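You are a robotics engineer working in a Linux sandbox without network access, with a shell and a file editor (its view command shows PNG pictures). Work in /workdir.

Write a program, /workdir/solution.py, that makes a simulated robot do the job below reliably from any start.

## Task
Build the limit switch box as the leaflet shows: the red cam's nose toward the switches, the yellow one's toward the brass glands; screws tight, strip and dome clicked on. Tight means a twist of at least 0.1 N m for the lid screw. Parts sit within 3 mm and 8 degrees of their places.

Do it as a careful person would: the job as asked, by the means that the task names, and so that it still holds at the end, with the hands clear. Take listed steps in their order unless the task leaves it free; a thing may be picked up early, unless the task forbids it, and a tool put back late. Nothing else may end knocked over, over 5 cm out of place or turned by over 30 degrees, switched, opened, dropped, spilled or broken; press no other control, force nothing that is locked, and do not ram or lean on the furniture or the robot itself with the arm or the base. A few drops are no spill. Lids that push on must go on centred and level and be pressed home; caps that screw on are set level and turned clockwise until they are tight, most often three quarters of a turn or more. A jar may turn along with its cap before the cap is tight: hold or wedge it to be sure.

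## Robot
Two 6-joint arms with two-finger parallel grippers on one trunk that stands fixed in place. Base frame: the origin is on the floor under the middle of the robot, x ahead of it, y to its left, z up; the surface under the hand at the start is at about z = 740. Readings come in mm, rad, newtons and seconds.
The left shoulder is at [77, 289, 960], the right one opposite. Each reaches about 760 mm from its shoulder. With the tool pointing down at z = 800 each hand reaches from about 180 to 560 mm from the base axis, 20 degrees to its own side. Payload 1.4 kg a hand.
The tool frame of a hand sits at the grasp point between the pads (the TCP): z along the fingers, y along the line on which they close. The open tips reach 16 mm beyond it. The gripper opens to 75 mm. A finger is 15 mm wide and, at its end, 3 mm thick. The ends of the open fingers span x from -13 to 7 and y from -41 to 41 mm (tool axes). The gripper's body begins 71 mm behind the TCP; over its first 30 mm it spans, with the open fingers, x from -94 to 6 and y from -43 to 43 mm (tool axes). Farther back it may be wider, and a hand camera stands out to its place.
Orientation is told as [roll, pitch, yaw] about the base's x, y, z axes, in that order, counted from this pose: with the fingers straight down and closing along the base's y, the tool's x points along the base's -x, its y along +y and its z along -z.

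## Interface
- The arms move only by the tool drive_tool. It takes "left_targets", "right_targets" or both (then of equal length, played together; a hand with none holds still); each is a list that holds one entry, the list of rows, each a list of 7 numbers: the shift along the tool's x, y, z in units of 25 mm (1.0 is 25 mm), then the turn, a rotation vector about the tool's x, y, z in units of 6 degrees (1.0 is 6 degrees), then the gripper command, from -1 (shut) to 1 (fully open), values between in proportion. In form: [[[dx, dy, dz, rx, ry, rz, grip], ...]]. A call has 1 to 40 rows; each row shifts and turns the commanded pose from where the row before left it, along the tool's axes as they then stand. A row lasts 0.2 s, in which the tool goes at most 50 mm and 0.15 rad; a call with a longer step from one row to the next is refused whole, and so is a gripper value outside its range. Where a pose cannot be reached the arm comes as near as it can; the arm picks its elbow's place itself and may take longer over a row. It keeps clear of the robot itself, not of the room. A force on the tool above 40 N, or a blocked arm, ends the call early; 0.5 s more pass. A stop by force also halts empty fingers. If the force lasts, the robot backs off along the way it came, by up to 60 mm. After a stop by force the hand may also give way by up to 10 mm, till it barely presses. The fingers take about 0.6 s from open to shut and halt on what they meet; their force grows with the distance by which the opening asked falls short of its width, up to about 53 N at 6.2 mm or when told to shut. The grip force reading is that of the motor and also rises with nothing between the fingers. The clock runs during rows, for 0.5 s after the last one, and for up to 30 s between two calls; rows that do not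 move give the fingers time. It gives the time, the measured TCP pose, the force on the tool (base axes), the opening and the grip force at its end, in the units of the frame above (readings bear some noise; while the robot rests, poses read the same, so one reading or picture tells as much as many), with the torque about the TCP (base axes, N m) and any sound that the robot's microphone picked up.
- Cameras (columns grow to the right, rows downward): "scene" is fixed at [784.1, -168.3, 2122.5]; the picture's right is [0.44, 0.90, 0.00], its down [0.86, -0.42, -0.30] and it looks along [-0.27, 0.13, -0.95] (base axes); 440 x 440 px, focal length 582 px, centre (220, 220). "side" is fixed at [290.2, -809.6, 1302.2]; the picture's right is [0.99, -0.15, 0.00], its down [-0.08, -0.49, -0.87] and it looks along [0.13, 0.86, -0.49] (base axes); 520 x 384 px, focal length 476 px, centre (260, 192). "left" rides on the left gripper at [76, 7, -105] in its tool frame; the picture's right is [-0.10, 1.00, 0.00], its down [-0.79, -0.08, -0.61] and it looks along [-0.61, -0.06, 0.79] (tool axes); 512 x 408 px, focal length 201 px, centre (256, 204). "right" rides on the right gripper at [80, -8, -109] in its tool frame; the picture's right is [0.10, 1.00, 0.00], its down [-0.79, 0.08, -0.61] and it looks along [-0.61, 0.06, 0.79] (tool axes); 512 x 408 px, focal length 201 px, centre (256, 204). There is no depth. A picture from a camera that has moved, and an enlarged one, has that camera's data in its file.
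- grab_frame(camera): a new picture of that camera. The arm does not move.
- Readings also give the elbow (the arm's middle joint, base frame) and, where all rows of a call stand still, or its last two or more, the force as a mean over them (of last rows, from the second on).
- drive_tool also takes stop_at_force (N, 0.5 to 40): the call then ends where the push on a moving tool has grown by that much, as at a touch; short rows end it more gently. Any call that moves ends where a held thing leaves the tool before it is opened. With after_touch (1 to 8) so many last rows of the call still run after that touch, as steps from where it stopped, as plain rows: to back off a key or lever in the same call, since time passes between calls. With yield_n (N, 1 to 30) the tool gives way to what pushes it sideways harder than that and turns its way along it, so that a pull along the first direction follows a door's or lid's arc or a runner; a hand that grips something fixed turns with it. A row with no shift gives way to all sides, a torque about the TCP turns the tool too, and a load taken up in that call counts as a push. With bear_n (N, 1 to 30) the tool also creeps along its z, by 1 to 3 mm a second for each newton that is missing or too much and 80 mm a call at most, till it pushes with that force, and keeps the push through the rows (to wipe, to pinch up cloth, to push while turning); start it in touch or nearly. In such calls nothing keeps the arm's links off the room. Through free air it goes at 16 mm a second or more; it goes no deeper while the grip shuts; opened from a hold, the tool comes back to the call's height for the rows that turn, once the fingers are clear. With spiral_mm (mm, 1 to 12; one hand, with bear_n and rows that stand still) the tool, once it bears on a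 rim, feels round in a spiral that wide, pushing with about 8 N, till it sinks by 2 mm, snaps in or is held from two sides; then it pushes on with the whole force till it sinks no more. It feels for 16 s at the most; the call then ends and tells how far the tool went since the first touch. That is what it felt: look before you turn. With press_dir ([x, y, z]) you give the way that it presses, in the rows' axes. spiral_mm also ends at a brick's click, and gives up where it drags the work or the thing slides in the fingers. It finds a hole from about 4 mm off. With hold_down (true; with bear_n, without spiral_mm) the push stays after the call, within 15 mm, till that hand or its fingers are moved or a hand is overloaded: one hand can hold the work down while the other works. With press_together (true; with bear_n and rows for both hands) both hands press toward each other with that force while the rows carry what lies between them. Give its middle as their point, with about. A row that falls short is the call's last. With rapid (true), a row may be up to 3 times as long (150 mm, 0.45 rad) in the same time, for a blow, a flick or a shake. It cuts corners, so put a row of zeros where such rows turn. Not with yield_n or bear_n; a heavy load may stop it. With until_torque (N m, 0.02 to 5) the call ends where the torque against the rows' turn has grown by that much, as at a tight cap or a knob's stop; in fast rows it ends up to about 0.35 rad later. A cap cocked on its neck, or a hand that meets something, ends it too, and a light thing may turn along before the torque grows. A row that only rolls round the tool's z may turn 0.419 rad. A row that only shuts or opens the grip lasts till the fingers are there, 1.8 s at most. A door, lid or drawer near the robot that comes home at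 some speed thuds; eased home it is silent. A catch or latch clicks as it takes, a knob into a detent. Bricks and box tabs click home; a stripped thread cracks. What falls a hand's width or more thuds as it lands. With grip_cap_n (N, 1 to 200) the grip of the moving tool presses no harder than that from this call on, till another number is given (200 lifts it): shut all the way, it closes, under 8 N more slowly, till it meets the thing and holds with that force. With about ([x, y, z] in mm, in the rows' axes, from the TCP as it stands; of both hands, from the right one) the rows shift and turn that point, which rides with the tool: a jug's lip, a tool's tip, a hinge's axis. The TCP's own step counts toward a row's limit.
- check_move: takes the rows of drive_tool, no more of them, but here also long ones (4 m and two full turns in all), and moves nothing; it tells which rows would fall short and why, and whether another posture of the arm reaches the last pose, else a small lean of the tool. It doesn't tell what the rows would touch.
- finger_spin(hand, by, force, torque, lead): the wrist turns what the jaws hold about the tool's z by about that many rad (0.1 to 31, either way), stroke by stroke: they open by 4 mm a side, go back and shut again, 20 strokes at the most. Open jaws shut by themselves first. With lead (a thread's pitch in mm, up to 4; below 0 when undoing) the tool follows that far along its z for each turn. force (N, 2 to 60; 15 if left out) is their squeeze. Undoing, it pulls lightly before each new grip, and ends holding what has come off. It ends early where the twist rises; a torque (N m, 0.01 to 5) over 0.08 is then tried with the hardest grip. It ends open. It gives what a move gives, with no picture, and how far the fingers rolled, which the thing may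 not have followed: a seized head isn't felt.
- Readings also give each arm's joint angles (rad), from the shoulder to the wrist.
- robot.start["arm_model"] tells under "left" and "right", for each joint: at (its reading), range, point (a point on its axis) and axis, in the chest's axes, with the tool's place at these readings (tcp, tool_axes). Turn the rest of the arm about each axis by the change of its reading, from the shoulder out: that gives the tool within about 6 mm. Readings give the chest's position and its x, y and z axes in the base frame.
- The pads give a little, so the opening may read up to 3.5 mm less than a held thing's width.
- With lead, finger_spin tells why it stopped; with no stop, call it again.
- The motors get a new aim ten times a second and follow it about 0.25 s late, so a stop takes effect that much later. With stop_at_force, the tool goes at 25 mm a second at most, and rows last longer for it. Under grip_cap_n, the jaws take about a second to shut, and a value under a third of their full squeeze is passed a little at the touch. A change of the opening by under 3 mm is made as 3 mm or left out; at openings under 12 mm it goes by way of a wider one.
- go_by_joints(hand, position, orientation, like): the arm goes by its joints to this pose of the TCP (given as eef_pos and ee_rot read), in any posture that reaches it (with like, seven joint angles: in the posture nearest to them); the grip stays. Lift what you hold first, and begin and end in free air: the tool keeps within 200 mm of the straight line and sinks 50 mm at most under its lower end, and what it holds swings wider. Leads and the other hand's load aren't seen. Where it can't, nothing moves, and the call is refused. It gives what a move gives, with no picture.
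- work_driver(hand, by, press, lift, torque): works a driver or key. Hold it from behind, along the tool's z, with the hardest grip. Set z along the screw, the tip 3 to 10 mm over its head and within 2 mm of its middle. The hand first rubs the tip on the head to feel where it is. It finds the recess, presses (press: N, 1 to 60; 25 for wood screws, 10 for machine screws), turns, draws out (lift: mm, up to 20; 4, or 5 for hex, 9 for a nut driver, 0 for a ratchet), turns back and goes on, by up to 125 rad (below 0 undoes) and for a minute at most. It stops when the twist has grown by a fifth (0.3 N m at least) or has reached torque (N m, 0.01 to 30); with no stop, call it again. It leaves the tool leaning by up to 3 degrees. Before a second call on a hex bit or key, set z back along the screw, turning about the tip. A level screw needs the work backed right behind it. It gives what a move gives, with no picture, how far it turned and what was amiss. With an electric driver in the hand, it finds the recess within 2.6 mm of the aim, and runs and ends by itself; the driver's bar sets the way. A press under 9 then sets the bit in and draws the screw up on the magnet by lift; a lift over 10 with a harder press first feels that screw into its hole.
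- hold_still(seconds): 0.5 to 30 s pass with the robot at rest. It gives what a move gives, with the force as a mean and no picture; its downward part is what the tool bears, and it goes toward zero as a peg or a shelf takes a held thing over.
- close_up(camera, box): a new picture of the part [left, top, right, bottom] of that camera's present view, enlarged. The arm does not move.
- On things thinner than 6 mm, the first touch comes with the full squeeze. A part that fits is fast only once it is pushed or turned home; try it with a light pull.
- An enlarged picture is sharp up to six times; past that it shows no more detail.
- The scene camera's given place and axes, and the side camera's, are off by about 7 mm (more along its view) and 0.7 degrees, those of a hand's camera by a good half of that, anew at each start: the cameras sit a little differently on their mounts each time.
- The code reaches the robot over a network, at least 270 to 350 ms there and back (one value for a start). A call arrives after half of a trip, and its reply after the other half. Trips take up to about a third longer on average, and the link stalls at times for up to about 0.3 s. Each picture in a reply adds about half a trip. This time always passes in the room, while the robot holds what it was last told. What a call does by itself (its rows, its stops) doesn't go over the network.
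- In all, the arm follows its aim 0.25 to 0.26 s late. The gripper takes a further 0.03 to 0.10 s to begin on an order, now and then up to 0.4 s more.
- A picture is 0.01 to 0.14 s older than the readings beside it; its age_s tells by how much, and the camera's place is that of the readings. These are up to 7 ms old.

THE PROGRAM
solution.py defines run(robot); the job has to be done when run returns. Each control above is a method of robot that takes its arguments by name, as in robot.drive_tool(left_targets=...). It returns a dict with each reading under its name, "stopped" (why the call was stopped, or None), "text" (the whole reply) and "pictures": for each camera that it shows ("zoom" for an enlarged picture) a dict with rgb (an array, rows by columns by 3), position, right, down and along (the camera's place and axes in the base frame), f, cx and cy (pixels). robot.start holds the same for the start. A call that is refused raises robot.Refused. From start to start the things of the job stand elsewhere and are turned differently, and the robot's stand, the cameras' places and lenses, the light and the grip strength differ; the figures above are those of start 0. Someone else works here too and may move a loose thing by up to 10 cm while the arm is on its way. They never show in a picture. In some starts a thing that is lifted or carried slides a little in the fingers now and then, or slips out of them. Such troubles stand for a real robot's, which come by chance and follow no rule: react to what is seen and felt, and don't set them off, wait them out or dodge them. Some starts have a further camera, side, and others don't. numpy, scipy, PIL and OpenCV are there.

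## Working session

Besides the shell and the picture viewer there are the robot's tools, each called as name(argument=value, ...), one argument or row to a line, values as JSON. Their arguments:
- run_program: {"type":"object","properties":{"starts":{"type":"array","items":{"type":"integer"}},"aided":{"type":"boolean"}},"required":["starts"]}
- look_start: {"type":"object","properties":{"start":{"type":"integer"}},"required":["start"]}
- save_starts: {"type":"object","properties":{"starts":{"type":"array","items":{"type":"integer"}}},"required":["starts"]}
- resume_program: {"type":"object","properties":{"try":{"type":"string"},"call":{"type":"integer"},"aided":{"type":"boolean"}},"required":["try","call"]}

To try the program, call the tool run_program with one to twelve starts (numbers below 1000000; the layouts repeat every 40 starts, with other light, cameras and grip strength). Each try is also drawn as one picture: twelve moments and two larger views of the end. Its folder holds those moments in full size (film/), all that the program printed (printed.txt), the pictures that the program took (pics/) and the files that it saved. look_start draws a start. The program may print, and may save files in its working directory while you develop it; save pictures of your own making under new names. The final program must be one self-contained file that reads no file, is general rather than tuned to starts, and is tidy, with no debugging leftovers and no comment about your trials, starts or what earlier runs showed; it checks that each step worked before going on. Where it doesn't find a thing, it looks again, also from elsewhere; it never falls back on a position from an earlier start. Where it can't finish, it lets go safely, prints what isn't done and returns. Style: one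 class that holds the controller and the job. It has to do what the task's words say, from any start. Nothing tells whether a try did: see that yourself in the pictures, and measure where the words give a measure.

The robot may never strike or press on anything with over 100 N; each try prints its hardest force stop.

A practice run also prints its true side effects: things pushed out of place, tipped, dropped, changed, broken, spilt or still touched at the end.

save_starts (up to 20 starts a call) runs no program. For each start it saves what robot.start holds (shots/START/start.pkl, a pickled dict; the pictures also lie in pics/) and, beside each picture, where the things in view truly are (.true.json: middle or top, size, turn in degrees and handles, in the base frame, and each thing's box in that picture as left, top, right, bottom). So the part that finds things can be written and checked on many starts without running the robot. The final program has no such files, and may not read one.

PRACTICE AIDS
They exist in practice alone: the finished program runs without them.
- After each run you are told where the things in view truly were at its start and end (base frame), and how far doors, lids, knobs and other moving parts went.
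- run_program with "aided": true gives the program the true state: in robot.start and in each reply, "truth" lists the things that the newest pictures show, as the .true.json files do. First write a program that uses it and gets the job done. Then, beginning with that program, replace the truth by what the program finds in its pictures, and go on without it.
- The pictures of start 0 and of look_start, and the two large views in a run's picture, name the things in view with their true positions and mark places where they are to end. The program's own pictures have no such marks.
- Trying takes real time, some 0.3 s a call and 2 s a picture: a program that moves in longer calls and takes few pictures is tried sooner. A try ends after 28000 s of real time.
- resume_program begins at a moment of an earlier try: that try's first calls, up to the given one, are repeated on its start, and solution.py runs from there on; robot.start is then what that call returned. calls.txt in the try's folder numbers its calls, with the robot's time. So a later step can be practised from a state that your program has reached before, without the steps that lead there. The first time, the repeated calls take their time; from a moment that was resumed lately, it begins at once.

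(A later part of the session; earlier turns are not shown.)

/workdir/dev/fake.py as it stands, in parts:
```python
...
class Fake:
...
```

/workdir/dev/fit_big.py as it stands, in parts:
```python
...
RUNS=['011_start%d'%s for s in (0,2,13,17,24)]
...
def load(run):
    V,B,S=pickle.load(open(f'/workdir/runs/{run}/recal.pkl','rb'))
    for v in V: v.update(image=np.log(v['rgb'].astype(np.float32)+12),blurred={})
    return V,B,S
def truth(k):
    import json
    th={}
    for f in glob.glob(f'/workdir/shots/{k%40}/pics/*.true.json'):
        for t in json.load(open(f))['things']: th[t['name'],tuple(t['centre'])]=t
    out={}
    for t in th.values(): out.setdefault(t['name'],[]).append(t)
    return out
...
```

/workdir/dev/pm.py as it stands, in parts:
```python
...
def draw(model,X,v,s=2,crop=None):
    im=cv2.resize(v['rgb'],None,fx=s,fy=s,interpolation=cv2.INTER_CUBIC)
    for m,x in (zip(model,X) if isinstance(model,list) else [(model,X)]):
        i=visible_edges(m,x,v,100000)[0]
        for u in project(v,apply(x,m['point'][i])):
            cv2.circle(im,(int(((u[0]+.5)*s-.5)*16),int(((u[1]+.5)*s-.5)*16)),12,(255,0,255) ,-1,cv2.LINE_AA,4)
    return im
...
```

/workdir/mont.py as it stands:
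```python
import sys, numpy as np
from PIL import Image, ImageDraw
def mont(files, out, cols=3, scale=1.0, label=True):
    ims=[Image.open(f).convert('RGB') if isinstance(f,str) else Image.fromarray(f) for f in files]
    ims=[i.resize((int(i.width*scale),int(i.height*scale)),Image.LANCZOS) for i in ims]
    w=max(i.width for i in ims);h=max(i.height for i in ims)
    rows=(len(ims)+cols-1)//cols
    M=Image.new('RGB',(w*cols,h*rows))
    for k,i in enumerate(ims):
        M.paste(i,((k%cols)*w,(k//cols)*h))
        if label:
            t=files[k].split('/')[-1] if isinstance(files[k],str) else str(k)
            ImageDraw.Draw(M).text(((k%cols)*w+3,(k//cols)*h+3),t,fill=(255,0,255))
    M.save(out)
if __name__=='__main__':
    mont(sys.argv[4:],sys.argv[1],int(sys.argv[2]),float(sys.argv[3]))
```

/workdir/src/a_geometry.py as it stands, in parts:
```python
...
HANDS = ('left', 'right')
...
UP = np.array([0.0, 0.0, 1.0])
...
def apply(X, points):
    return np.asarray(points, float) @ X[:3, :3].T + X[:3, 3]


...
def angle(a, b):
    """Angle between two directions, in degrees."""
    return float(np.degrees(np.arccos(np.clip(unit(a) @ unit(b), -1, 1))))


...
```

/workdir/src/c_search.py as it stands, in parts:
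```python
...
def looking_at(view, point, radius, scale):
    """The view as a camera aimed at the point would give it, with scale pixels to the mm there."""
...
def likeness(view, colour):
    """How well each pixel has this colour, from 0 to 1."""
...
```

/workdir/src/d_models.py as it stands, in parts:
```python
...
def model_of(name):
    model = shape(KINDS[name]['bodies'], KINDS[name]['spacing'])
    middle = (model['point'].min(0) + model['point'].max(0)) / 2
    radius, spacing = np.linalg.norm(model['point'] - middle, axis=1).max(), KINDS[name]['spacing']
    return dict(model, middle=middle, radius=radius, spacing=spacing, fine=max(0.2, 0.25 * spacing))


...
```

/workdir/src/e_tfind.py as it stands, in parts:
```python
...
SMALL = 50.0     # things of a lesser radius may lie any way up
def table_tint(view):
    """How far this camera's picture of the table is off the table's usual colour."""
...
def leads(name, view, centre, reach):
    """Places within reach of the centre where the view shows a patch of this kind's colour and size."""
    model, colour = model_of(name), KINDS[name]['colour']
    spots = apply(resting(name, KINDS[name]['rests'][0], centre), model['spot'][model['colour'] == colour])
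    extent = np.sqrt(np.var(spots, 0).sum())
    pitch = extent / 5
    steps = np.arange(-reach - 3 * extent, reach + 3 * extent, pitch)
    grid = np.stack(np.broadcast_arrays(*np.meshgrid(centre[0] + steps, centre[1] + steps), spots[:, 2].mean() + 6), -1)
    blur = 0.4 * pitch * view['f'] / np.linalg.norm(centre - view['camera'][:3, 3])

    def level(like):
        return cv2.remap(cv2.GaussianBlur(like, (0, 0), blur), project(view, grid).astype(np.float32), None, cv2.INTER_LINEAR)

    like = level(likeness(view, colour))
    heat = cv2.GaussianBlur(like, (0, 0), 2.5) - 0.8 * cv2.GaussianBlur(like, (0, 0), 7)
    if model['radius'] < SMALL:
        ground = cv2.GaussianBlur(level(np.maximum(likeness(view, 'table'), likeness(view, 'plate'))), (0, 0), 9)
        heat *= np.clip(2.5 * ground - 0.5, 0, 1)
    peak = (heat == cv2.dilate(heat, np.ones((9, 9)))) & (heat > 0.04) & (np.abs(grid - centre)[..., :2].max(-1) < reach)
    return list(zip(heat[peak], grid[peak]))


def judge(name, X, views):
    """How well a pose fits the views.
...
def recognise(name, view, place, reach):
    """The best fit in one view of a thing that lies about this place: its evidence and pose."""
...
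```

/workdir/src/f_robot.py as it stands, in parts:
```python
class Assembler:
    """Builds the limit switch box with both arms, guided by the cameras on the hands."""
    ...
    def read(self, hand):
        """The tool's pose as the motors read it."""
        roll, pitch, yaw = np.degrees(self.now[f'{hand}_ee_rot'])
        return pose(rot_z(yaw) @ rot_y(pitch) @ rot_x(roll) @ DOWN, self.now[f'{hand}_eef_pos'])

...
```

```bash
cd /workdir && cat src/f_robot.py src/g_sight.py dev/tail.py dev/exp1.py
```

```text
class Assembler:
    """Builds the limit switch box with both arms, guided by the cameras on the hands."""

    def __init__(self, robot):
        self.robot, self.now = robot, robot.start
        chest, pictures = np.array(robot.start['chest position']), robot.start['pictures']
        self.arms = {hand: arm_geometry(robot.start['arm_model'][hand], chest) for hand in HANDS}
        self.lens = {name: make_view(picture, camera_pose(picture)) for name, picture in pictures.items()}
        self.stated_mount = {hand: inverse(self.read(hand)) @ self.lens[hand]['camera'] for hand in HANDS}
        self.mount = dict(self.stated_mount)    # each camera's pose in the frame of its fingers
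        self.opening = dict.fromkeys(HANDS, WIDE)
        self.things = {}                        # by name: kind, pose X, and whether it is part of the box yet
        self.load = None                        # hand, name and pose in the hand of the part being carried
        self.unseen = UNSEEN[0]                 # room that may hold things not yet found
        self.parked = set()
        self.dice = np.random.default_rng(0)

    # ------------------------------------------------------------ moving

    def read(self, hand):
        """The tool's pose as the motors read it."""
        roll, pitch, yaw = np.degrees(self.now[f'{hand}_ee_rot'])
        return pose(rot_z(yaw) @ rot_y(pitch) @ rot_x(roll) @ DOWN, self.now[f'{hand}_eef_pos'])

    def joints(self, hand):
        return backward(self.arms[hand], self.read(hand))[0]

    def tool(self, hand):
        """Where the tool truly is."""
        return true_pose(self.arms[hand], self.read(hand))

    def width(self, hand):
        return self.now[f'{hand}_grip_width']

    def drive(self, hand, q, openings=None, **options):
        """Drives through rows of motor angles. Returns why the move was stopped, if it was."""
        path = np.concatenate([[self.read(hand)], forward(self.arms[hand], q)[0]])
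        openings = [self.opening[hand]] * len(q) if openings is None else openings
        rows = [[*(step[:3, 3] / 25), *(np.degrees(rotvec(step)) / 6), opening / 37.5 - 1]
                for step, opening in zip(inverse(path[:-1]) @ path[1:], openings)]
        self.opening[hand] = openings[-1]
        self.parked.discard(hand)
        for first in range(0, len(rows), 40):
            self.now = self.robot.drive_tool(**{f'{hand}_targets': [rows[first:first + 40]]}, **options)
            if self.now['stopped']:
                break
        if self.load:
            self.things[self.load['name']]['X'] = self.tool(self.load['hand']) @ self.load['G']
        return self.now['stopped']

    def glide(self, hand, goal, pace=10.0, **options):
        """Moves the tool in a straight line, by pace mm a row."""
        here = self.tool(hand)
        step = gap(here, goal)
        count = int(size(step, 200) / pace) + 1
        path = np.array([nudged(here, step * (k + 1) / count) for k in range(count)])
        return self.drive(hand, motor_joints(self.arms[hand], path)[0], **options)

    def set_grip(self, hand, opening, **options):
        self.drive(hand, np.tile(self.joints(hand), (2, 1)), [min(opening, WIDE)] * 2, **options)

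    def obstacles(self, but=()):
        but = [*but, self.load and self.load['name']]
        return [(np.eye(4), np.vstack([TRUNK, *self.unseen]))] + [
            (thing['X'], KINDS[thing['kind']]['blocks']) for name, thing in self.things.items() if name not in but]

    def arm_balls(self, hand, q, own):
        X, links = link_balls(self.arms[hand], q + joint_errors(self.arms[hand], q))
        return np.concatenate([carried(X, own), links], -2)

    def room(self, hand, q, own=None, but=(), alone=True):
        """The arm's clearance at rows of motor angles. own is the hand's balls, if not as it is now."""
        if own is None:
            own = hand_balls(self.width(hand))
            if self.load and self.load['hand'] == hand:
                blocks = KINDS[self.things[self.load['name']]['kind']]['blocks']
                own = np.vstack([carried(self.load['G'], filling(blocks)), own])
        balls = self.arm_balls(hand, q, own)
        large = balls[:, len(own) - len(GRIPPER):]
        room = np.minimum(clearance(balls, self.obstacles(but)), between(large[:, :16], large[:, -10:-3]) + 15)
        if not alone:
            other = HANDS[hand == 'left']
            room = np.minimum(room, between(large, self.arm_balls(other, self.joints(other), hand_balls(WIDE)[-30:])))
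        return room

    def route(self, hand, goal):
        """Motor angles that lead clear of everything to the goal, close together; or None."""
        arm, ends = self.arms[hand], np.array([self.joints(hand), goal])
        places, rooms = forward(arm, ends)[0][:, :3, 3], self.room(hand, ends, alone=False)

        def length(step):
            return np.linalg.norm(step * [500, 500, 400, 250, 200, 130], axis=-1)

        def line(a, b, pitch):
            return np.linspace(a, b, int(length(b - a) / pitch) + 2)

        def spare(q):
            away = np.linalg.norm(forward(arm, q)[0][:, None, :3, 3] - places, axis=-1)
            return self.room(hand, q, alone=False) - np.minimum((rooms - 2 + 0.2 * away).min(1), MARGIN)

        raised = np.array([motor_joints(arm, shifted(true_pose(arm, forward(arm, end)[0]), lift * UP))[0]
                           for lift in (30, 70, 120, 180) for end in ends])
        back = np.vstack([ends + lean * np.array([0, -1, 0.2, 0.8, 0, 0]) for lean in (0.15, 0.35, 0.6)])
        for strays in (0, 40, 150):
            lifted = np.vstack([raised, back])
            share = self.dice.uniform(0, 1, (strays, 1))
            a, b = lifted[self.dice.integers(len(lifted), size=(2, strays))]
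            nodes = np.vstack([lifted, a + share * (b - a) + self.dice.normal(0, 0.2, (strays, 6))])
            nodes = np.clip(nodes, arm['limits'][:, 0] + 0.06, arm['limits'][:, 1] - 0.06)
            nodes = nodes[(nodes[:, 2] > arm['bend'] + 0.35) & (spare(nodes) > 0)]
            way = shortest_way(np.vstack([ends, nodes]), length, lambda a, b: spare(line(a, b, 14)).min() > 0)
            if way is not None:
                return np.vstack([line(a, b, 7)[:-1] for a, b in zip(way, way[1:])] + [goal])
        return None

    def travel(self, hand, goal):
        """Goes to these motor angles, the slower the nearer to things. Tells whether there was a way."""
        self.park(HANDS[hand == 'left'])
        return self.follow(hand, self.route(hand, goal))

    def follow(self, hand, way):
        if way is None:
            return False
        X = forward(self.arms[hand], way)[0]
        steps = np.array([gap(a, b) for a, b in zip(X, X[1:])])
        pace = np.clip(self.room(hand, way[1:]), 10, 36)
        rows = np.cumsum(np.r_[0, np.maximum(np.linalg.norm(steps[:, :3], axis=1),
                                             np.linalg.norm(steps[:, 3:], axis=1) * 280) / pace + 1e-6])
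        marks = np.linspace(0, rows[-1], int(rows[-1]) + 2)[1:]
        stopped = self.drive(hand, np.array([np.interp(marks, rows, angles) for angles in way.T]).T)
        if stopped:
            raise RuntimeError(f'the {hand} arm was stopped on its way: {stopped}')
        return True

    def park(self, hand):
        """Takes an idle arm out to its own side."""
        if hand not in self.parked:
            goal = PARKED * [1 if hand == 'left' else -1, 1, 1, 1, 1, 1]
            if not self.follow(hand, self.route(hand, goal)):
                raise RuntimeError(f'no way to park the {hand} arm')
            self.parked.add(hand)

    # ------------------------------------------------------------ looking

    def look(self, hand, point, radius):
        """An enlarged picture of what lies within radius of the point."""
        lens = dict(self.lens[hand], camera=self.tool(hand) @ self.mount[hand])
        across = swing(UP, point - lens['camera'][:3, 3])
        pixels = project(lens, point + np.c_[ring(radius, n=8), np.zeros(8)] @ across.T)
        frame = np.array(lens['rgb'].shape[1::-1])
        half = frame / 2 * np.clip((np.ptp(pixels, axis=0) / frame).max(), 1 / 6, 1)
        middle = np.clip((pixels.min(0) + pixels.max(0)) / 2, half, frame - half)
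        box = [int(round(edge)) for edge in np.r_[middle - half, middle + half]]
        picture = self.robot.close_up(camera=hand, box=box)['pictures']['zoom']
        read = camera_pose(picture) @ inverse(self.stated_mount[hand])
        tool = true_pose(self.arms[hand], read)
        blockers = np.vstack([fingers_at(round(self.width(hand)))['faces'], prism(rect(52, 60, -44), -100, -62)['faces']])
        return dict(make_view(picture, tool @ self.mount[hand]), blockers=apply(tool, blockers),
                    hand=hand, read=read, tool=tool)

    def vantage(self, hands, point, span, wish, but=()):
        """Takes a hand's camera to where it sees the point from span mm away, and tells which hand.

        wish gives a cost to rows of viewing directions and motor angles.
        """
        options = []
        for hand in hands:
            arm, count = self.arms[hand], 700
            outward = np.arctan2(*(point - arm['root'])[1::-1])
            pitch, lean, roll, aside, ahead, far = self.dice.uniform(-1, 1, (6, count))
            R = (axis_turns(2, outward) @ axis_turns(1, pitch - 0.2) @ axis_turns(0, 0.7 * lean)
                 @ axis_turns(2, 1.9 * roll) @ DOWN)
            along = (R @ unit(np.c_[-0.2 + 0.06 * ahead, 0.25 * aside, np.ones(count)])[..., None])[..., 0]
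            eyes = point - along * span * (1 + 0.15 * far[:, None])
            q, slack = motor_joints(arm, pose(R, eyes - R @ self.mount[hand][:3, 3]))
            cost = wish(along, q) + 0.1 * np.linalg.norm(q - self.joints(hand), axis=1) + 0.4 * (hand in self.parked)
            best = [k for k in np.argsort(cost) if slack[k] > 0.06][:160]
            if best:
                sight = np.linspace(eyes[best], point - 15 * along[best], 16, axis=1)
                sight = np.concatenate([sight, np.broadcast_to(np.linspace(10, 4, 16)[:, None], (len(best), 16, 1))], -1)
                free = (self.room(hand, q[best]) > MARGIN) & (clearance(sight, self.obstacles(but)[1:], 0) > 0)
                options += [(cost[k], hand, q[k]) for k in np.array(best)[free]]
        for _, hand, q in sorted(options, key=lambda option: option[0])[:5]:
            if self.travel(hand, q):
                return hand
        return None

    def facing(self, view, name):
        """The view with the known things in it as blockers, but for the named one."""
        eye, faces = view['camera'][:3, 3], [view['blockers']]
        middle, corner = rays(view, [np.array(view['rgb'].shape[1::-1]) / 2, (0, 0)])
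        for other, thing in self.things.items():
            low, high = bounds(KINDS[thing['kind']]['blocks'])
            toward = apply(thing['X'], (low + high) / 2) - eye
            extent = np.degrees(np.linalg.norm(high - low) / 2 / np.linalg.norm(toward))
            if other != name and angle(toward, middle) < angle(corner, middle) + extent:
                faces.append(apply(thing['X'], model_of(thing['kind'])['faces']))
        return dict(view, blockers=np.vstack(faces))

    def candidates(self, name, cells, tries):
        """Likely poses of a kind of thing in these views of table cells, each with its quality, best first."""
        model, found = model_of(name), []
        places = [(heat, place, view) for view, centre, reach in cells for heat, place in leads(name, view, centre, reach)]
        for _, place, view in sorted(places, key=lambda lead: -lead[0]):
            if len(found) < tries and not self.taken(place) and all(np.linalg.norm(place - earlier) > 0.5 * model['radius']
                                                                    for *_, earlier in found):
                view = self.facing(view, None)
                if in_sight(view, place[None])[0]:
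                    evidence, X = recognise(name, view, place, 0.7 * model['radius'])
                    found.append((evidence, X, X is not None and judge(name, X, [view])[0], place))
        return sorted([fit[:3] for fit in found if fit[0] > 0], key=lambda fit: -fit[0])

    def taken(self, place):
        return clearance(np.array([[[*place, 0]]]), self.obstacles()[1:], 0)[0] < 0

    # ------------------------------------------------------------ getting to know the arms

    def measure_fingers(self, hand):
        """Finds how the camera sits on the hand, from pictures of the open fingers before the table."""
        views, side = [], 1 if hand == 'left' else -1
        for turn in (0.5, -0.1, -0.6):
            self.travel(hand, np.array([side * turn, 0.15, 1.45, 1.45, 0, -side * turn]))
            view = self.look(hand, apply(self.tool(hand), [-10, 0, 0]), 55)
            views.append(dict(moved_view(view, inverse(view['tool'])), blockers=np.zeros((0, 4, 3))))
        fingers, ray = fingers_at(round(self.width(hand))), -unit(self.mount[hand][:3, 3])
        middle = fingers['point'].mean(0)
        guesses = [pose(at=apply(X, middle) - middle) for depth in range(-20, 21, 5)
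                   for X in search(fingers, [pose(at=depth * ray)], views[0], 20, 1)]
        X, score, _ = best_fit(fingers, guesses, views, 5, prior=(np.eye(4), firmness(12, 0.33)))
        self.mount[hand] = inverse(X) @ self.mount[hand]
        return score

    def sight_base(self, hand, span, stations):
        """Looks at the base from a posture unlike the earlier ones, and fits the arms' errors anew."""
        def wish(along, q):
            novelty = np.min([np.linalg.norm((q - earlier) * [2, 2, 2, 1, 1, 0.6], axis=1) for earlier in stations], 0)
            return 4 * np.maximum(along[:, 2] + 0.7, 0) - np.minimum(novelty, 2)

        base, model = self.things['base'], model_of('base')
        middle = apply(base['X'], 50 * UP)
        if not self.vantage([hand], middle, span, wish, ['base']):
            return False
        reach = 110 if len(stations) < 3 else 45
        stations.append(self.joints(hand))
        view = self.facing(self.look(hand, middle, 90 + reach), 'base')
        guesses = search(model, [base['X'] @ pose(rot_z(turn)) for turn in (-10, 0, 10)], view, reach, 3)
        if not guesses:
            return False
        X = best_fit(model, guesses, [view], 10, 0.8, hops=3)[0]
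        view = self.facing(self.look(hand, apply(X, 50 * UP), 95), 'base')
        half_turn = pose(rot_z(180))
        fits = [best_fit(model, [X @ turn], [view], 4, 0.35, hops=4) for turn in (np.eye(4), half_turn)]
        X, score = max((fits[0][0], fits[0][1]), (fits[1][0] @ half_turn, fits[1][1]), key=lambda fit: fit[1])
        self.note('sight', hand, fits[0][1], fits[1][1], gap(base['X'], X))
        if score < 0.4:
            return False
        base['lead'] += fits[0][1] - fits[1][1]
        self.sightings.append((hand, view['read'], inverse(view['tool']) @ X))
        base['X'], misses = calibrate(self.arms, self.sightings, base['X'])
        self.note('misses', np.abs(misses).mean(0), np.abs(misses).max(0))
        return True


# ================================================================ DEV
import pickle, time, os, traceback
np.set_printoptions(precision=2, suppress=True, linewidth=200)
NAMES = {'switch box base': 'base', 'micro switch': 'switch', 'switch spacer': 'spacer', 'terminal strip': 'strip', 'switch box lid': 'lid',
         'lid screw': 'screw', 'beacon drum': 'drum', 'clear dome': 'dome', 'electric cross screwdriver': 'driver', 'red cam': 'red cam',
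         'yellow cam': 'yellow cam', 'leaflet': 'leaflet'}
LOG = open('log.txt', 'a')


class Spy:
    def __init__(s, robot):
        s.r, s.start, s.n, s.Refused, s.truth, s.t = robot, robot.start, 0, robot.Refused, {}, 0
        s.keep(robot.start)

    def keep(s, reply):
        if reply.get('truth'):
            s.truth = reply['truth']

    def __getattr__(s, name):
        def call(**k):
            r = getattr(s.r, name)(**k)
            s.n += 1
            s.keep(r)
            s.t = r.get('time', s.t)
            if name != 'close_up':
                opts = {a: b for a, b in k.items() if not a.endswith('_targets')}
                odd = [l for l in r['text'].split('\n') if not l.startswith(('time', 'left_', 'right_', 'chest', 'truth')) and 'joints allow' not in l]
                if r.get('stopped') or opts or any(odd):
                    print(f'   [{s.n}]', name, opts, r.get('stopped'), ' | '.join(odd)[:300], file=LOG, flush=True)
            return r
        return call


def note(self, *a):
    print(f'[{self.robot.n} {self.robot.t:.0f}s cpu{time.process_time():.0f}]', *[round(float(x), 2) if isinstance(x, (float, np.floating)) else x for x in a], file=LOG, flush=True)


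Assembler.note = note
_look = Assembler.look


def look(self, hand, point, radius):
    view = _look(self, hand, point, radius)
    view['n'] = self.robot.n
    os.makedirs('views', exist_ok=True)
    keep = {k: v for k, v in view.items() if k not in ('image', 'blurred', 'rgb')}
    keep.update(jpg=cv2.imencode('.png', view['rgb'], [cv2.IMWRITE_PNG_COMPRESSION, 1])[1], things=self.things, load=self.load, point=point, radius=radius,
                tag=getattr(self, 'tag', ''), truth=self.robot.truth)
    pickle.dump(keep, open(f'views/{self.robot.n:04d}.pkl', 'wb'))
    return view


Assembler.look = look


def save_state(self, label):
    state = {k: v for k, v in self.__dict__.items() if k not in ('robot', 'now')}
    pickle.dump((state, self.robot.n), open(f'state_{label}.pkl', 'wb'))
    self.note('STATE', label)


def truth_things(robot):
    out = {}
    for t in robot.start['truth']:
        if t['name'] in NAMES:
            out.setdefault(NAMES[t['name']], []).append(t)
    return out


def run(robot):
    robot = Spy(robot); a = Assembler(robot); th = truth_things(robot)
    try:
        a.park('left'); a.park('right')
        for h in HANDS:
            a.tag = 'finger'; s = a.measure_fingers(h); a.note('fingers', h, s, gap(a.stated_mount[h], a.mount[h]) * [1, 1, 1, 57, 57, 57])
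        a.tag = 'first'
        for h, y in (('right', -150), ('right', 150)):
            P = np.array([450, y, 790.])
            if a.vantage([h], P, 400, lambda al, q: 3 * al[:, 2]): a.look(h, P, 230)
        t = th['base'][0]
        a.things['base'] = dict(kind='base', X=pose(rot_z(t['yaw']), [*t['centre'][:2], TABLE]), lead=0)
        a.sightings = []; st = {h: [PARKED] for h in HANDS}; a.tag = 'base'
        for h in ('right', 'left'):
            for k in range(4): a.sight_base(h, 380, st[h])
        a.tag = 'tall'
        for h, y in (('left', 330), ('left', 80), ('right', -200)):
            P = np.array([660, y, 860.])
            if a.vantage([h], P, 430, lambda al, q: 3 * np.abs(al[:, 2] + .6)): a.look(h, P, 260)
        for k in ('driver', 'leaflet'):
            t = th[k][0]; a.things[k] = dict(kind=k, X=pose(rot_z(t['yaw']), [*t['centre'][:2], TABLE]))
        a.unseen = UNSEEN[1]; a.tag = 'base'
        for h in ('right', 'left'):
            for k in range(3): a.sight_base(h, 260, st[h])
        a.note('lead', a.things['base']['lead'], 'truth gap', gap(pose(rot_z(th['base'][0]['yaw']), [*th['base'][0]['centre'][:2], TABLE]), a.things['base']['X']))
        save_state(a, 'cal'); a.tag = 'cell'
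        for j, y in enumerate(np.arange(540, -541, -180)):
            for x in (255, 435, 615)[::1 - 2 * (j % 2)]:
                P = np.array([x, y, 748.])
                h = a.vantage(['left' if y >= 0 else 'right'], P, 370, lambda al, q: 3 * al[:, 2], list(a.things))
                if h: a.look(h, P, 125)
                else: a.note('no vantage', P)
        save_state(a, 'end')
    except Exception:
        a.note(traceback.format_exc()); print('FAILED')
```

```bash
cd /workdir && cat dev/t_find.py dev/fake.py dev/fit_big.py dev/pm0.py && sed -n 1,80p dev/pm.py && ls runs | tail -20 && python3 -c "
import json;d=json.load(open('shots/0/pics/000_scene.true.json')) if False else None" ; ls shots/0 shots/0/pics
```

```text
import sys; sys.path.insert(0,'/workdir/dev')
from fit_big import *
from fake import Assembler, Fake
import fake
TN={'base':'switch box base','lid':'switch box lid','drum':'beacon drum','dome':'clear dome','strip':'terminal strip','switch':'micro switch','spacer':'switch spacer','screw':'lid screw','driver':'electric cross screwdriver'}
for run in RUNS:
    k=int(run[9:]); V,B,S=load(run); T=truth(k); a=Assembler(Fake(k)); t0=time.time()
    tint={h:table_tint(a.lens[h]) for h in HANDS}; print(run,tint)
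    for v in V: v['tint'][:2]=tint[v['hand']]
    t=T['switch box base'][0]; off=B[:3,3]-[*t['centre'][:2],740]
    by=lambda tag,reach:[(v,v['point'],reach) for v in V if v['tag']==tag]
    for name,cells,n,tries in [('base',by('first',220),1,4),('driver',by('tall',300),1,2),('leaflet',by('tall',300),1,3),('lid',by('cell',110),1,3),('tube plate',by('first',400)+by('tall',400),1,3),('rib plate',by('first',400)+by('tall',400),1,3)]+[(n,by('cell',100),1+(n in('switch','screw')),8 if n=='screw' else 4) for n in('drum','dome','red cam','yellow cam','strip','switch','spacer','screw')]:
        t1=time.time(); F=a.candidates(name,cells,tries); s=''
        for i,(q,X,qq) in enumerate(F[:n+1]):
            if i<n: a.things[f'{name} {i}']=dict(kind=name,X=X)
            c=apply(X,model_of(name)['middle'])-off; tt=T.get(TN.get(name,name))
            if tt and i<n:
                t=min(tt,key=lambda t:np.linalg.norm(c-t['centre'])); s+=f" {q:.2f}:{qq:.2f} {(c-t['centre']).round(0)} yaw {(heading(X)-t['yaw']+180)%360-180:.0f} tilt {angle(X[:3,2],UP):.0f}/{t['tilt']} |"
            else: s+=f' ({q:.2f}:{qq:.2f} {c.round(0)} {heading(X):.0f})'
        print('  ',name,s,f'{time.time()-t1:.1f}s')
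# offline stand-in for the robot: moves only
from pm0 import *
for f in sorted(glob.glob('/workdir/src/[f-y]_*.py'))[:1]: pass
exec(compile(''.join(open(f).read() for f in sorted(glob.glob('/workdir/src/[f-y]_*.py'))),'cls','exec'))
from scipy.spatial.transform import Rotation as Rot
class Fake:
    Refused=ValueError
    def __init__(s,k):
        s.start=pickle.load(open(f'/workdir/shots/{k}/start.pkl','rb')); s.now=dict(s.start); s.rows=0; s.calls=0
    def drive_tool(s,**k):
        s.now=dict(s.now); s.calls+=1
        for h in HANDS:
            if h+'_targets' in k:
                X=pose(Rot.from_euler('xyz',s.now[h+'_ee_rot']).as_matrix()@DOWN,s.now[h+'_eef_pos'])
                for r in k[h+'_targets'][0]:
                    assert np.linalg.norm(r[:3])<=2 and np.linalg.norm(r[3:6])*6<=8.59 or (np.linalg.norm(r[:5])<1e-6 and abs(r[5])<4),r
                    X=X@pose(rot(np.radians(r[3:6])*6),np.array(r[:3])*25); s.rows+=1
                s.now[h+'_eef_pos']=X[:3,3]; s.now[h+'_ee_rot']=Rot.from_matrix(X[:3,:3]@DOWN).as_euler('xyz'); s.now[h+'_grip_width']=(r[6]+1)*37.5
        return s.now
Assembler.note=lambda s,*a: None
from pm import *
RUNS=['011_start%d'%s for s in (0,2,13,17,24)]
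def recal(run):
    """views with the final calibration (finger fit redone)"""
    S=state(run,'cal'); V=allviews(run); M=fingers_at(75); mid=M['point'].mean(0); mount={}
    for h in HANDS:
        W=[dict(moved_view(v,inverse(v['tool'])),blockers=np.zeros((0,4,3))) for v in V if v['hand']==h and v['tag']=='finger']
        ray=unit(-W[0]['camera'][:3,3])
        G=[pose(at=apply(X,mid)-mid) for d in range(-20,21,5) for X in search(M,[pose(at=d*ray)],W[0],20,1)]
        mount[h]=inverse(best_fit(M,G,W,5,prior=(np.eye(4),firmness(12,.33)))[0])@W[0]['camera']
    si=[(h,r,mount[h]@inverse(S['mount'][h])@x) for h,r,x in S['sightings']]
    B,m=calibrate(S['arms'],si,S['things']['base']['X']); print(run,np.abs(m).mean(0),np.abs(m).max(0))
    for v in V:
        T=true_pose(S['arms'][v['hand']],v['read']); v['blockers']=apply(T@inverse(v['tool']),v['blockers']); v['tool']=T; v['camera']=T@mount[v['hand']]
        for k in('image','blurred'): v.pop(k)
    st=pickle.load(open(f'/workdir/runs/{run}/views/{V[0]["n"]:04d}.pkl','rb'))
    pickle.dump((V,B,S),open(f'/workdir/runs/{run}/recal.pkl','wb'))
def load(run):
    V,B,S=pickle.load(open(f'/workdir/runs/{run}/recal.pkl','rb'))
    for v in V: v.update(image=np.log(v['rgb'].astype(np.float32)+12),blurred={})
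    return V,B,S
def truth(k):
    import json
    th={}
    for f in glob.glob(f'/workdir/shots/{k%40}/pics/*.true.json'):
        for t in json.load(open(f))['things']: th[t['name'],tuple(t['centre'])]=t
    out={}
    for t in th.values(): out.setdefault(t['name'],[]).append(t)
    return out
if __name__=='__main__':
    for r in RUNS: recal(r)
import sys,pickle,glob,time; sys.path[:0]=['/workdir/dev','/workdir']
for f in sorted(glob.glob('/workdir/src/[a-e]_*.py')): exec(compile(open(f).read(),f,'exec'))
from mont import mont
np.set_printoptions(precision=2,suppress=True,linewidth=190)
# parametric model fitting (offline)
from pm0 import *
import pickle
from mont import mont
def camof(p): return pose(np.array([p['right'],p['down'],p['along']]).T,p['position'])
def ortho(X):
    u,s,v=np.linalg.svd(X[:3,:3]); return pose(u@v,X[:3,3])
def draw(model,X,v,s=2,crop=None):
    im=cv2.resize(v['rgb'],None,fx=s,fy=s,interpolation=cv2.INTER_CUBIC)
    for m,x in (zip(model,X) if isinstance(model,list) else [(model,X)]):
        i=visible_edges(m,x,v,100000)[0]
        for u in project(v,apply(x,m['point'][i])):
            cv2.circle(im,(int(((u[0]+.5)*s-.5)*16),int(((u[1]+.5)*s-.5)*16)),12,(255,0,255) ,-1,cv2.LINE_AA,4)
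    return im
def refine(build,P,free,spacing,items,widths=(1.5,1,.7,.5,.35,.25,.2,.15),prior=1.0,verbose=True):
    """items: list of [X, [views]] ; each with its own free pose"""
    P=dict(P); P0=dict(P); n=len(free)
    for w in widths:
        M=shape(build(P),spacing); D=[]
        for k in free:
            Q=dict(P); Q[k]+=0.01; D.append((shape(build(Q),spacing,M['layout'])['point']-M['point'])/0.01)
        D=np.array(D)
        for rep in range(2):
            A=np.eye(n)*prior; b=prior*np.array([P0[k]-P[k] for k in free]); back=[]
            M=shape(build(P),spacing,M['layout'])
            for it in items:
                X=it[0]; H=np.zeros((6+n,6+n)); g=np.zeros(6+n)
                for v in it[1]:
                    m=match_edges(M,X,v,2.5*w,3000)
                    if not m: continue
                    pts=apply(X,M['point'][m['index']]); e,t,sl,q=edge_errors(m,pts,w)
                    J=np.c_[sl,cross(pts-X[:3,3],sl),np.einsum('kij,ij->ik',D[:,m['index']],sl@X[:3,:3])]
                    H+=(J.T*t)@J; g+=(J.T*t)@e
                if len(it)>2: H[:6,:6]+=it[2][1]; g[:6]+=it[2][1]@gap(X,it[2][0])
                Hi=np.linalg.inv(H[:6,:6]+np.diag([1,1,1,300,300,300])*.02/w**2)
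                A+=H[6:,6:]-H[6:,:6]@Hi@H[:6,6:]; b+=g[6:]-H[6:,:6]@Hi@g[:6]; back.append((Hi,H[:6,6:],g[:6]))
            d=np.linalg.solve(A,b)
            for k,x in zip(free,d): P[k]+=x
            for it,(Hi,B,g) in zip(items,back): it[0]=nudged(it[0],Hi@(g-B@d))
    if verbose: print({k:round(float(v),2) for k,v in P.items()})
    return P
def section(items,curve,ur,vr,ts,M=None,s=12,name=''):
    """edge evidence in the (u,v) section; curve(u,v,t)->xyz in the object's frame"""
    u=np.arange(ur[0]*s,ur[1]*s)/s; v=np.arange(vr[1]*s,vr[0]*s,-1)/s
    U,V=np.meshgrid(u[::2],v[::2]); acc=np.zeros(U.shape); cnt=np.zeros(U.shape)+1e-3
    for it in items:
        X=it[0]
        for w in it[1]:
            g=cv2.GaussianBlur(w['image'].mean(2),(0,0),.6); gx=cv2.Sobel(g,cv2.CV_32F,1,0)/8; gy=cv2.Sobel(g,cv2.CV_32F,0,1)/8
            tot=0; n=0
            for t in ts:
                p=project(w,apply(X,np.stack(curve(U,V,t+0*U),-1))); q=project(w,apply(X,np.stack(curve(U,V,t+.01+0*U),-1)))
                d=unit(q-p); m=p.astype(np.float32); ok=in_frame(w,p,2)
                tot=tot+ok*(cv2.remap(gx,m,None,1)*-d[...,1]+cv2.remap(gy,m,None,1)*d[...,0]); n=n+ok
            a=np.abs(tot)/np.maximum(n,1); acc+=a/(a+.03)*(n>0); cnt+=n>0
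    a=acc/cnt; a=(a-a.min())/(a.max()-a.min()); im=cv2.resize((a**1.5*255).astype(np.uint8),(len(u),len(v)),interpolation=cv2.INTER_CUBIC); im=np.dstack([im]*3); o=im.copy()
    for g in range(int(np.ceil(ur[0]/2))*2,int(ur[1]),2):
        c=int((g-ur[0])*s); cv2.line(o,(c,0),(c,len(v)),(0,120,255),1)
        if g%4==0:
            for z in(im,o): cv2.putText(z,str(g),(c+1,len(v)-3),0,.35,(255,255,0))
    for g in range(int(np.ceil(vr[0]/2))*2,int(vr[1]),2):
        r=int((vr[1]-g)*s); cv2.line(o,(0,r),(len(u),r),(0,120,255),1)
        if g%4==0:
            for z in(im,o): cv2.putText(z,str(g),(0,r-1),0,.35,(255,255,0))
    im=cv2.addWeighted(im,.75,o,.25,0); cv2.putText(im,name,(40,12),0,.45,(0,255,0)); return im
def loaditems():
    D=pickle.load(open('/workdir/dev/kin.pkl','rb')); items=[]; cache={}
    for x in D:
        if x['run'] not in cache: cache={x['run']:pickle.load(open(f"/workdir/runs/{x['run']}/shots.pkl",'rb'))[0]}
        p=cache[x['run']][x['n']]; v=make_view(p,x['C']); v['x']=x; items.append([x['X'],[v]])
    return items
def loadview(run,n):
    k=pickle.load(open(f'/workdir/runs/{run}/views/{n:04d}.pkl','rb')); rgb=cv2.imdecode(k.pop('jpg'),1)
    return dict(k,rgb=rgb,image=np.log(rgb.astype(np.float32)+12),blurred={})
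def allviews(run,tag=None):
    out=[]
    for f in sorted(glob.glob(f'/workdir/runs/{run}/views/*.pkl')):
        if tag is None or pickle.load(open(f,'rb'))['tag']==tag: out.append(loadview(run,int(f[-8:-4])))
    return out
def state(run,label): return pickle.load(open(f'/workdir/runs/{run}/state_{label}.pkl','rb'))[0]
005_start11
005_start9
006_start35
006_start7
007_start10
007_start30
008_start22
008_start29
008_start5
009_start0
010_start0
010_start29
011_start0
011_start13
011_start15
011_start17
011_start2
011_start24
011_start33
011_start6
shots/0:
pics
start.pkl

shots/0/pics:
000_left.json
000_left.png
000_left.true.json
000_right.json
000_right.png
000_right.true.json
000_scene.json
000_scene.png
000_scene.true.json
000_side.json
000_side.png
000_side.true.json
```

View /workdir/start0/pics/000_scene.png

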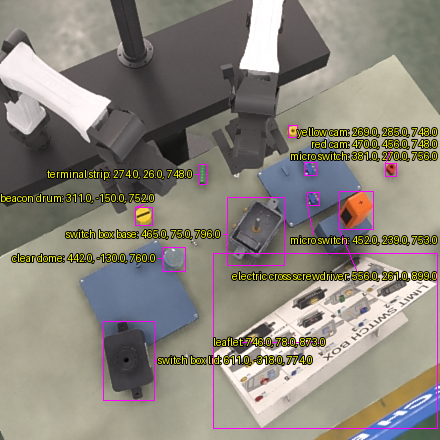

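```bash
cd /workdir && export OMP_NUM_THREADS=1 OPENBLAS_NUM_THREADS=1 && cat > dev/t_screw.py <<'EOF'
import sys; sys.path.insert(0,'/workdir/dev')
from fit_big import *
ims=[]
for run in RUNS:
    k=int(run[9:]); V,B,S=load(run); T=truth(k)
    t=T['switch box base'][0]; off=B[:3,3]-[*t['centre'][:2],740]
    print(run,[ (t['centre']) for t in T.get('lid screw',[])], [t['centre'] for t in T.get('clear dome',[])])
    for t in T.get('lid screw',[])+T.get('clear dome',[]):
        P=np.array(t['centre'])+off
        v=min([v for v in V if v['tag']=='cell'],key=lambda v:np.linalg.norm(v['point']-P))
        a=looking_at(v,P,40,2.5); ims.append(a['rgb'])
while len(ims)%5: ims.append(ims[0]*0)
cv2.imwrite('/tmp/a.png',np.vstack([np.hstack(ims[i:i+5]) for i in range(0,len(ims),5)])[...,::-1])
EOF
python3 dev/t_screw.py; cat mont.py
```

```text
011_start0 [[660.0, -191.0, 744.0], [426.0, -67.0, 744.0]] [[442.0, -130.0, 760.0]]
011_start2 [[513.0, 149.0, 744.0], [295.0, -105.0, 744.0]] [[304.0, 39.0, 755.0]]
011_start13 [[331.0, 96.0, 744.0], [458.0, 58.0, 744.0]] [[267.0, -221.0, 755.0]]
011_start17 [[438.0, -12.0, 744.0], [479.0, -201.0, 744.0]] [[246.0, -365.0, 755.0]]
011_start24 [[514.0, -459.0, 744.0], [262.0, -374.0, 744.0]] [[290.0, -202.0, 759.0]]
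import sys, numpy as np
from PIL import Image, ImageDraw
def mont(files, out, cols=3, scale=1.0, label=True):
    ims=[Image.open(f).convert('RGB') if isinstance(f,str) else Image.fromarray(f) for f in files]
    ims=[i.resize((int(i.width*scale),int(i.height*scale)),Image.LANCZOS) for i in ims]
    w=max(i.width for i in ims);h=max(i.height for i in ims)
    rows=(len(ims)+cols-1)//cols
    M=Image.new('RGB',(w*cols,h*rows))
    for k,i in enumerate(ims):
        M.paste(i,((k%cols)*w,(k//cols)*h))
        if label:
            t=files[k].split('/')[-1] if isinstance(files[k],str) else str(k)
            ImageDraw.Draw(M).text(((k%cols)*w+3,(k//cols)*h+3),t,fill=(255,0,255))
    M.save(out)
if __name__=='__main__':
    mont(sys.argv[4:],sys.argv[1],int(sys.argv[2]),float(sys.argv[3]))
```

View /tmp/a.png

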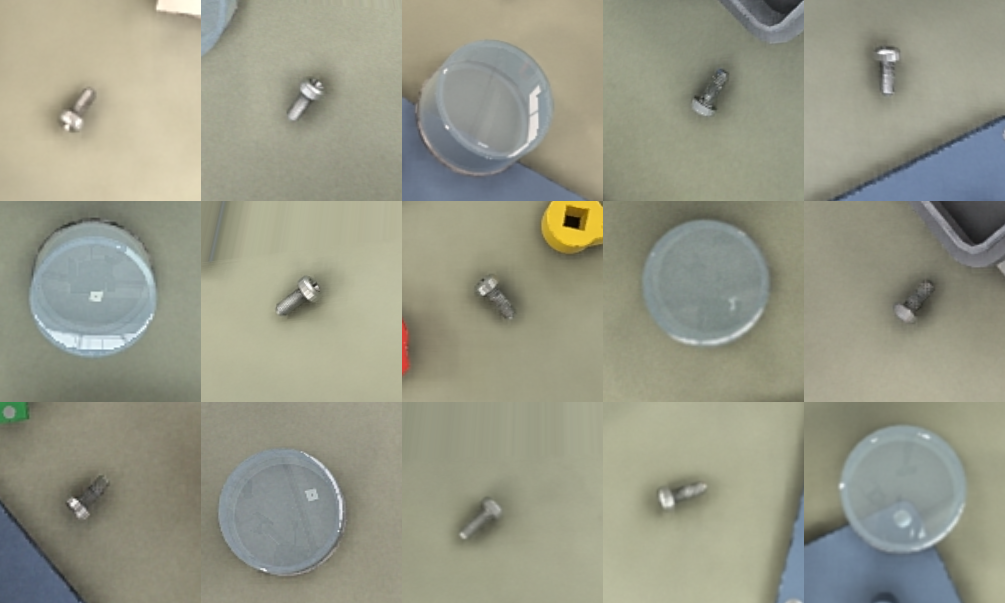

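```bash
cd /workdir && export OMP_NUM_THREADS=1 OPENBLAS_NUM_THREADS=1 && cat > dev/t_screw2.py <<'EOF'
import sys; sys.path.insert(0,'/workdir/dev')
from fit_big import *
from fake import Assembler, Fake
ims=[]
for run in RUNS:
    k=int(run[9:]); V,B,S=load(run); T=truth(k); a=Assembler(Fake(k))
    tint={h:table_tint(a.lens[h]) for h in HANDS}
    for v in V: v['tint'][:2]=tint[v['hand']]
    t=T['switch box base'][0]; off=B[:3,3]-[*t['centre'][:2],740]
    C=[v for v in V if v['tag']=='cell']
    for name,tn in (('screw','lid screw'),('dome','clear dome')):
      L=sorted([(h,p,v) for v in C for h,p in leads(name,v,v['point'],100)],key=lambda l:-l[0])
      print(run,name,[round(float(l[0]),2) for l in L[:12]])
      for t in T.get(tn,[]):
        P=np.array(t['centre'])+off
        r=[(i,round(float(l[0]),2)) for i,l in enumerate(L) if np.linalg.norm((l[1]-P)[:2])<20]
        v=min(C,key=lambda v:np.linalg.norm(v['point']-P))
        p=L[r[0][0]][1] if r else P
        e,X=recognise(name,v,p,.7*model_of(name)['radius']); print('   ',r,round(e,2),round(judge(name,X,[v])[0],2),(apply(X,model_of(name)['middle'])-P).round(0),round(angle(X[:3,2],UP)),t['tilt'])
        w=looking_at(v,P,20 if name=='screw' else 40,5 if name=='screw' else 2.5); ims.append(draw(model_of(name),X,w,1))
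while len(ims)%5: ims.append(ims[0]*0)
cv2.imwrite('/tmp/a.png',np.vstack([np.hstack(ims[i:i+5]) for i in range(0,len(ims),5)])[...,::-1])
EOF
python3 dev/t_screw2.py
```

```text
011_start0 screw [0.58, 0.49, 0.48, 0.48, 0.46, 0.44, 0.44, 0.44, 0.43, 0.43, 0.42, 0.42]
    [(18, 0.41)] 0.26 0.69 [-7. -6. -3.] 77 78
    [(6, 0.44)] 0.32 0.75 [ 1. -0. -5.] 76 78
011_start0 dome [0.55, 0.54, 0.51, 0.5, 0.49, 0.49, 0.49, 0.49, 0.49, 0.48, 0.48, 0.46]
    [(3, 0.5)] 0.26 0.66 [-5. -8. -3.] 9 15
011_start2 screw [0.59, 0.59, 0.49, 0.49, 0.48, 0.47, 0.47, 0.47, 0.46, 0.46, 0.45, 0.45]
    [(28, 0.36), (36, 0.35)] 0.25 0.67 [-4. -1. -2.] 83 78
    [(27, 0.37)] 0.3 0.73 [-13.  -3.  -6.] 72 78
011_start2 dome [0.67, 0.62, 0.61, 0.56, 0.55, 0.54, 0.53, 0.53, 0.52, 0.52, 0.5, 0.5]
    [(0, 0.67)] 0.73 0.99 [-4. -4. -3.] 2 0
011_start13 screw [0.59, 0.51, 0.5, 0.49, 0.48, 0.47, 0.47, 0.47, 0.46, 0.46, 0.46, 0.46]
    [(30, 0.4), (31, 0.4), (44, 0.37)] 0.33 0.77 [ 1.  3. -3.] 78 78
    [(50, 0.36)] 0.22 0.64 [-1.  2.  1.] 79 78
011_start13 dome [0.65, 0.57, 0.56, 0.55, 0.53, 0.52, 0.52, 0.51, 0.51, 0.51, 0.47, 0.46]
    [(0, 0.65)] 0.48 0.86 [-7.  4.  1.] 5 0
011_start17 screw [0.58, 0.57, 0.55, 0.48, 0.48, 0.48, 0.47, 0.46, 0.45, 0.45, 0.45, 0.45]
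    [(30, 0.38)] 0.29 0.72 [-5.  4.  1.] 85 78
    [(36, 0.37)] 0.27 0.72 [-2. -3. -7.] 80 78
011_start17 dome [0.65, 0.61, 0.6, 0.59, 0.57, 0.56, 0.56, 0.55, 0.54, 0.54, 0.53, 0.52]
    [(0, 0.65)] 0.49 0.87 [-9. -1. -3.] 5 0
011_start24 screw [0.6, 0.58, 0.49, 0.49, 0.49, 0.48, 0.47, 0.43, 0.42, 0.42, 0.41, 0.41]
    [(22, 0.36)] 0.19 0.61 [-13.  -4.   4.] 77 78
    [(21, 0.36)] 0.29 0.72 [-10.   2.  -5.] 80 78
011_start24 dome [0.59, 0.58, 0.56, 0.56, 0.55, 0.54, 0.53, 0.52, 0.52, 0.51, 0.5, 0.5]
    [(1, 0.58)] 0.61 0.99 [-6.  2.  1.] 3 11
```

View /tmp/a.png

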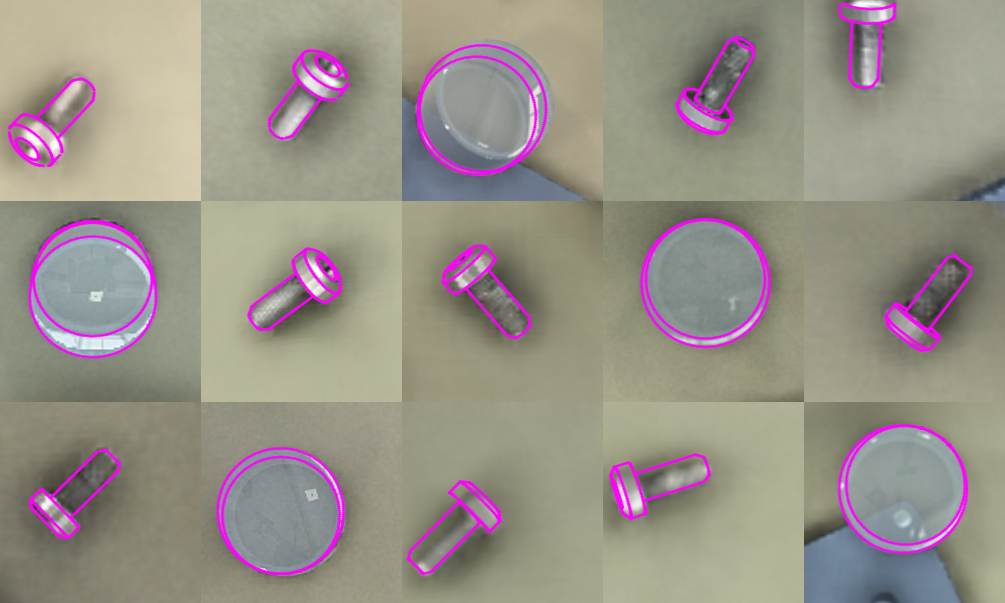

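```bash
cd /workdir && export OMP_NUM_THREADS=1 OPENBLAS_NUM_THREADS=1 && python3 - <<'EOF'
p='src/e_tfind.py'; s=open(p).read()
old=s[s.index("    like = level(likeness(view, colour))"):s.index("    peak = (heat ==")]
new='''    like = odd = level(likeness(view, colour))
    if model['radius'] < SMALL:
        flat = level(view['image'] * 45).astype(np.uint8)
        off = (flat.astype(np.float32) - cv2.medianBlur(flat, 25)) / 45
        off = off.mean(2) ** 2 + 25 * off.var(2)
        odd = off / (off + 0.04)
        ground = cv2.GaussianBlur(level(np.maximum(likeness(view, 'table'), likeness(view, 'plate'))), (0, 0), 9)
        like = like * odd * np.clip(2.5 * ground - 0.5, 0, 1)
    heat = cv2.GaussianBlur(like, (0, 0), 2.5) - 0.8 * cv2.GaussianBlur(odd, (0, 0), 7)
'''
open(p,'w').write(s.replace(old,new))
EOF
python3 dev/t_screw2.py
```

```text
011_start0 screw [0.38, 0.36, 0.36, 0.35, 0.35, 0.34, 0.33, 0.31, 0.3, 0.3, 0.29, 0.29]
    [(41, 0.13)] 0.26 0.69 [-7. -6. -3.] 77 78
    [(36, 0.15)] 0.32 0.75 [ 1. -0. -5.] 76 78
011_start0 dome [0.36, 0.35, 0.3, 0.29, 0.24, 0.23, 0.21, 0.21, 0.19, 0.17, 0.13, 0.13]
    [(13, 0.07)] 0.32 0.71 [-5. -9. -2.] 10 15
011_start2 screw [0.45, 0.44, 0.35, 0.34, 0.32, 0.3, 0.3, 0.29, 0.28, 0.27, 0.27, 0.27]
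    [(40, 0.09), (42, 0.09)] 0.25 0.67 [-4. -1. -2.] 83 78
    [(39, 0.1)] 0.3 0.73 [-13.  -3.  -6.] 72 78
011_start2 dome [0.43, 0.4, 0.38, 0.33, 0.27, 0.26, 0.22, 0.22, 0.21, 0.19, 0.19, 0.19]
    [(0, 0.43)] 0.73 0.99 [-4. -4. -3.] 2 0
011_start13 screw [0.38, 0.37, 0.37, 0.33, 0.33, 0.32, 0.32, 0.31, 0.31, 0.3, 0.3, 0.27]
    [(53, 0.09), (54, 0.09), (59, 0.08)] 0.33 0.77 [ 1.  3. -3.] 78 78
    [(61, 0.08)] 0.22 0.64 [-1.  2.  1.] 79 78
011_start13 dome [0.39, 0.36, 0.31, 0.27, 0.26, 0.22, 0.22, 0.19, 0.18, 0.17, 0.15, 0.13]
    [(1, 0.36)] 0.48 0.86 [-7.  4.  1.] 5 0
011_start17 screw [0.42, 0.42, 0.38, 0.37, 0.36, 0.35, 0.34, 0.31, 0.31, 0.3, 0.3, 0.29]
    [(52, 0.1)] 0.29 0.72 [-5.  4.  1.] 85 78
    [(64, 0.06)] 0.27 0.72 [-3. -2. -6.] 79 78
011_start17 dome [0.35, 0.32, 0.27, 0.27, 0.27, 0.26, 0.24, 0.24, 0.23, 0.23, 0.23, 0.19]
    [(0, 0.35)] 0.49 0.87 [-9. -1. -3.] 5 0
011_start24 screw [0.45, 0.39, 0.38, 0.37, 0.35, 0.34, 0.34, 0.32, 0.31, 0.31, 0.29, 0.29]
    [(51, 0.06)] 0.19 0.61 [-13.  -4.   4.] 77 78
    [(46, 0.08)] 0.28 0.71 [-10.   2.  -5.] 80 78
011_start24 dome [0.32, 0.32, 0.27, 0.26, 0.25, 0.23, 0.22, 0.21, 0.19, 0.17, 0.17, 0.15]
    [(7, 0.21)] 0.61 0.99 [-6.  2.  1.] 3 11
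```

```bash
cd /workdir && export OMP_NUM_THREADS=1 OPENBLAS_NUM_THREADS=1 && cat > dev/t_screw3.py <<'EOF'
import sys; sys.path.insert(0,'/workdir/dev')
from fit_big import *
from fake import Assembler, Fake
ims=[]
for run in RUNS[2:4]:
    k=int(run[9:]); V,B,S=load(run); T=truth(k); a=Assembler(Fake(k))
    tint={h:table_tint(a.lens[h]) for h in HANDS}
    for v in V: v['tint'][:2]=tint[v['hand']]
    C=[v for v in V if v['tag']=='cell']
    L=sorted([(h,p,v) for v in C for h,p in leads('screw',v,v['point'],100)],key=lambda l:-l[0])
    for h,p,v in L[:40]:
        im=looking_at(v,p,30,1.65)['rgb'].copy(); cv2.putText(im,f'{h:.2f} {p[0]:.0f}',(0,10),0,.4,(255,0,255)); ims.append(im)
cv2.imwrite('/tmp/a.png',np.vstack([np.hstack(ims[i:i+10]) for i in range(0,len(ims),10)])[...,::-1])
EOF
python3 dev/t_screw3.py
```

```text
(no output)
```

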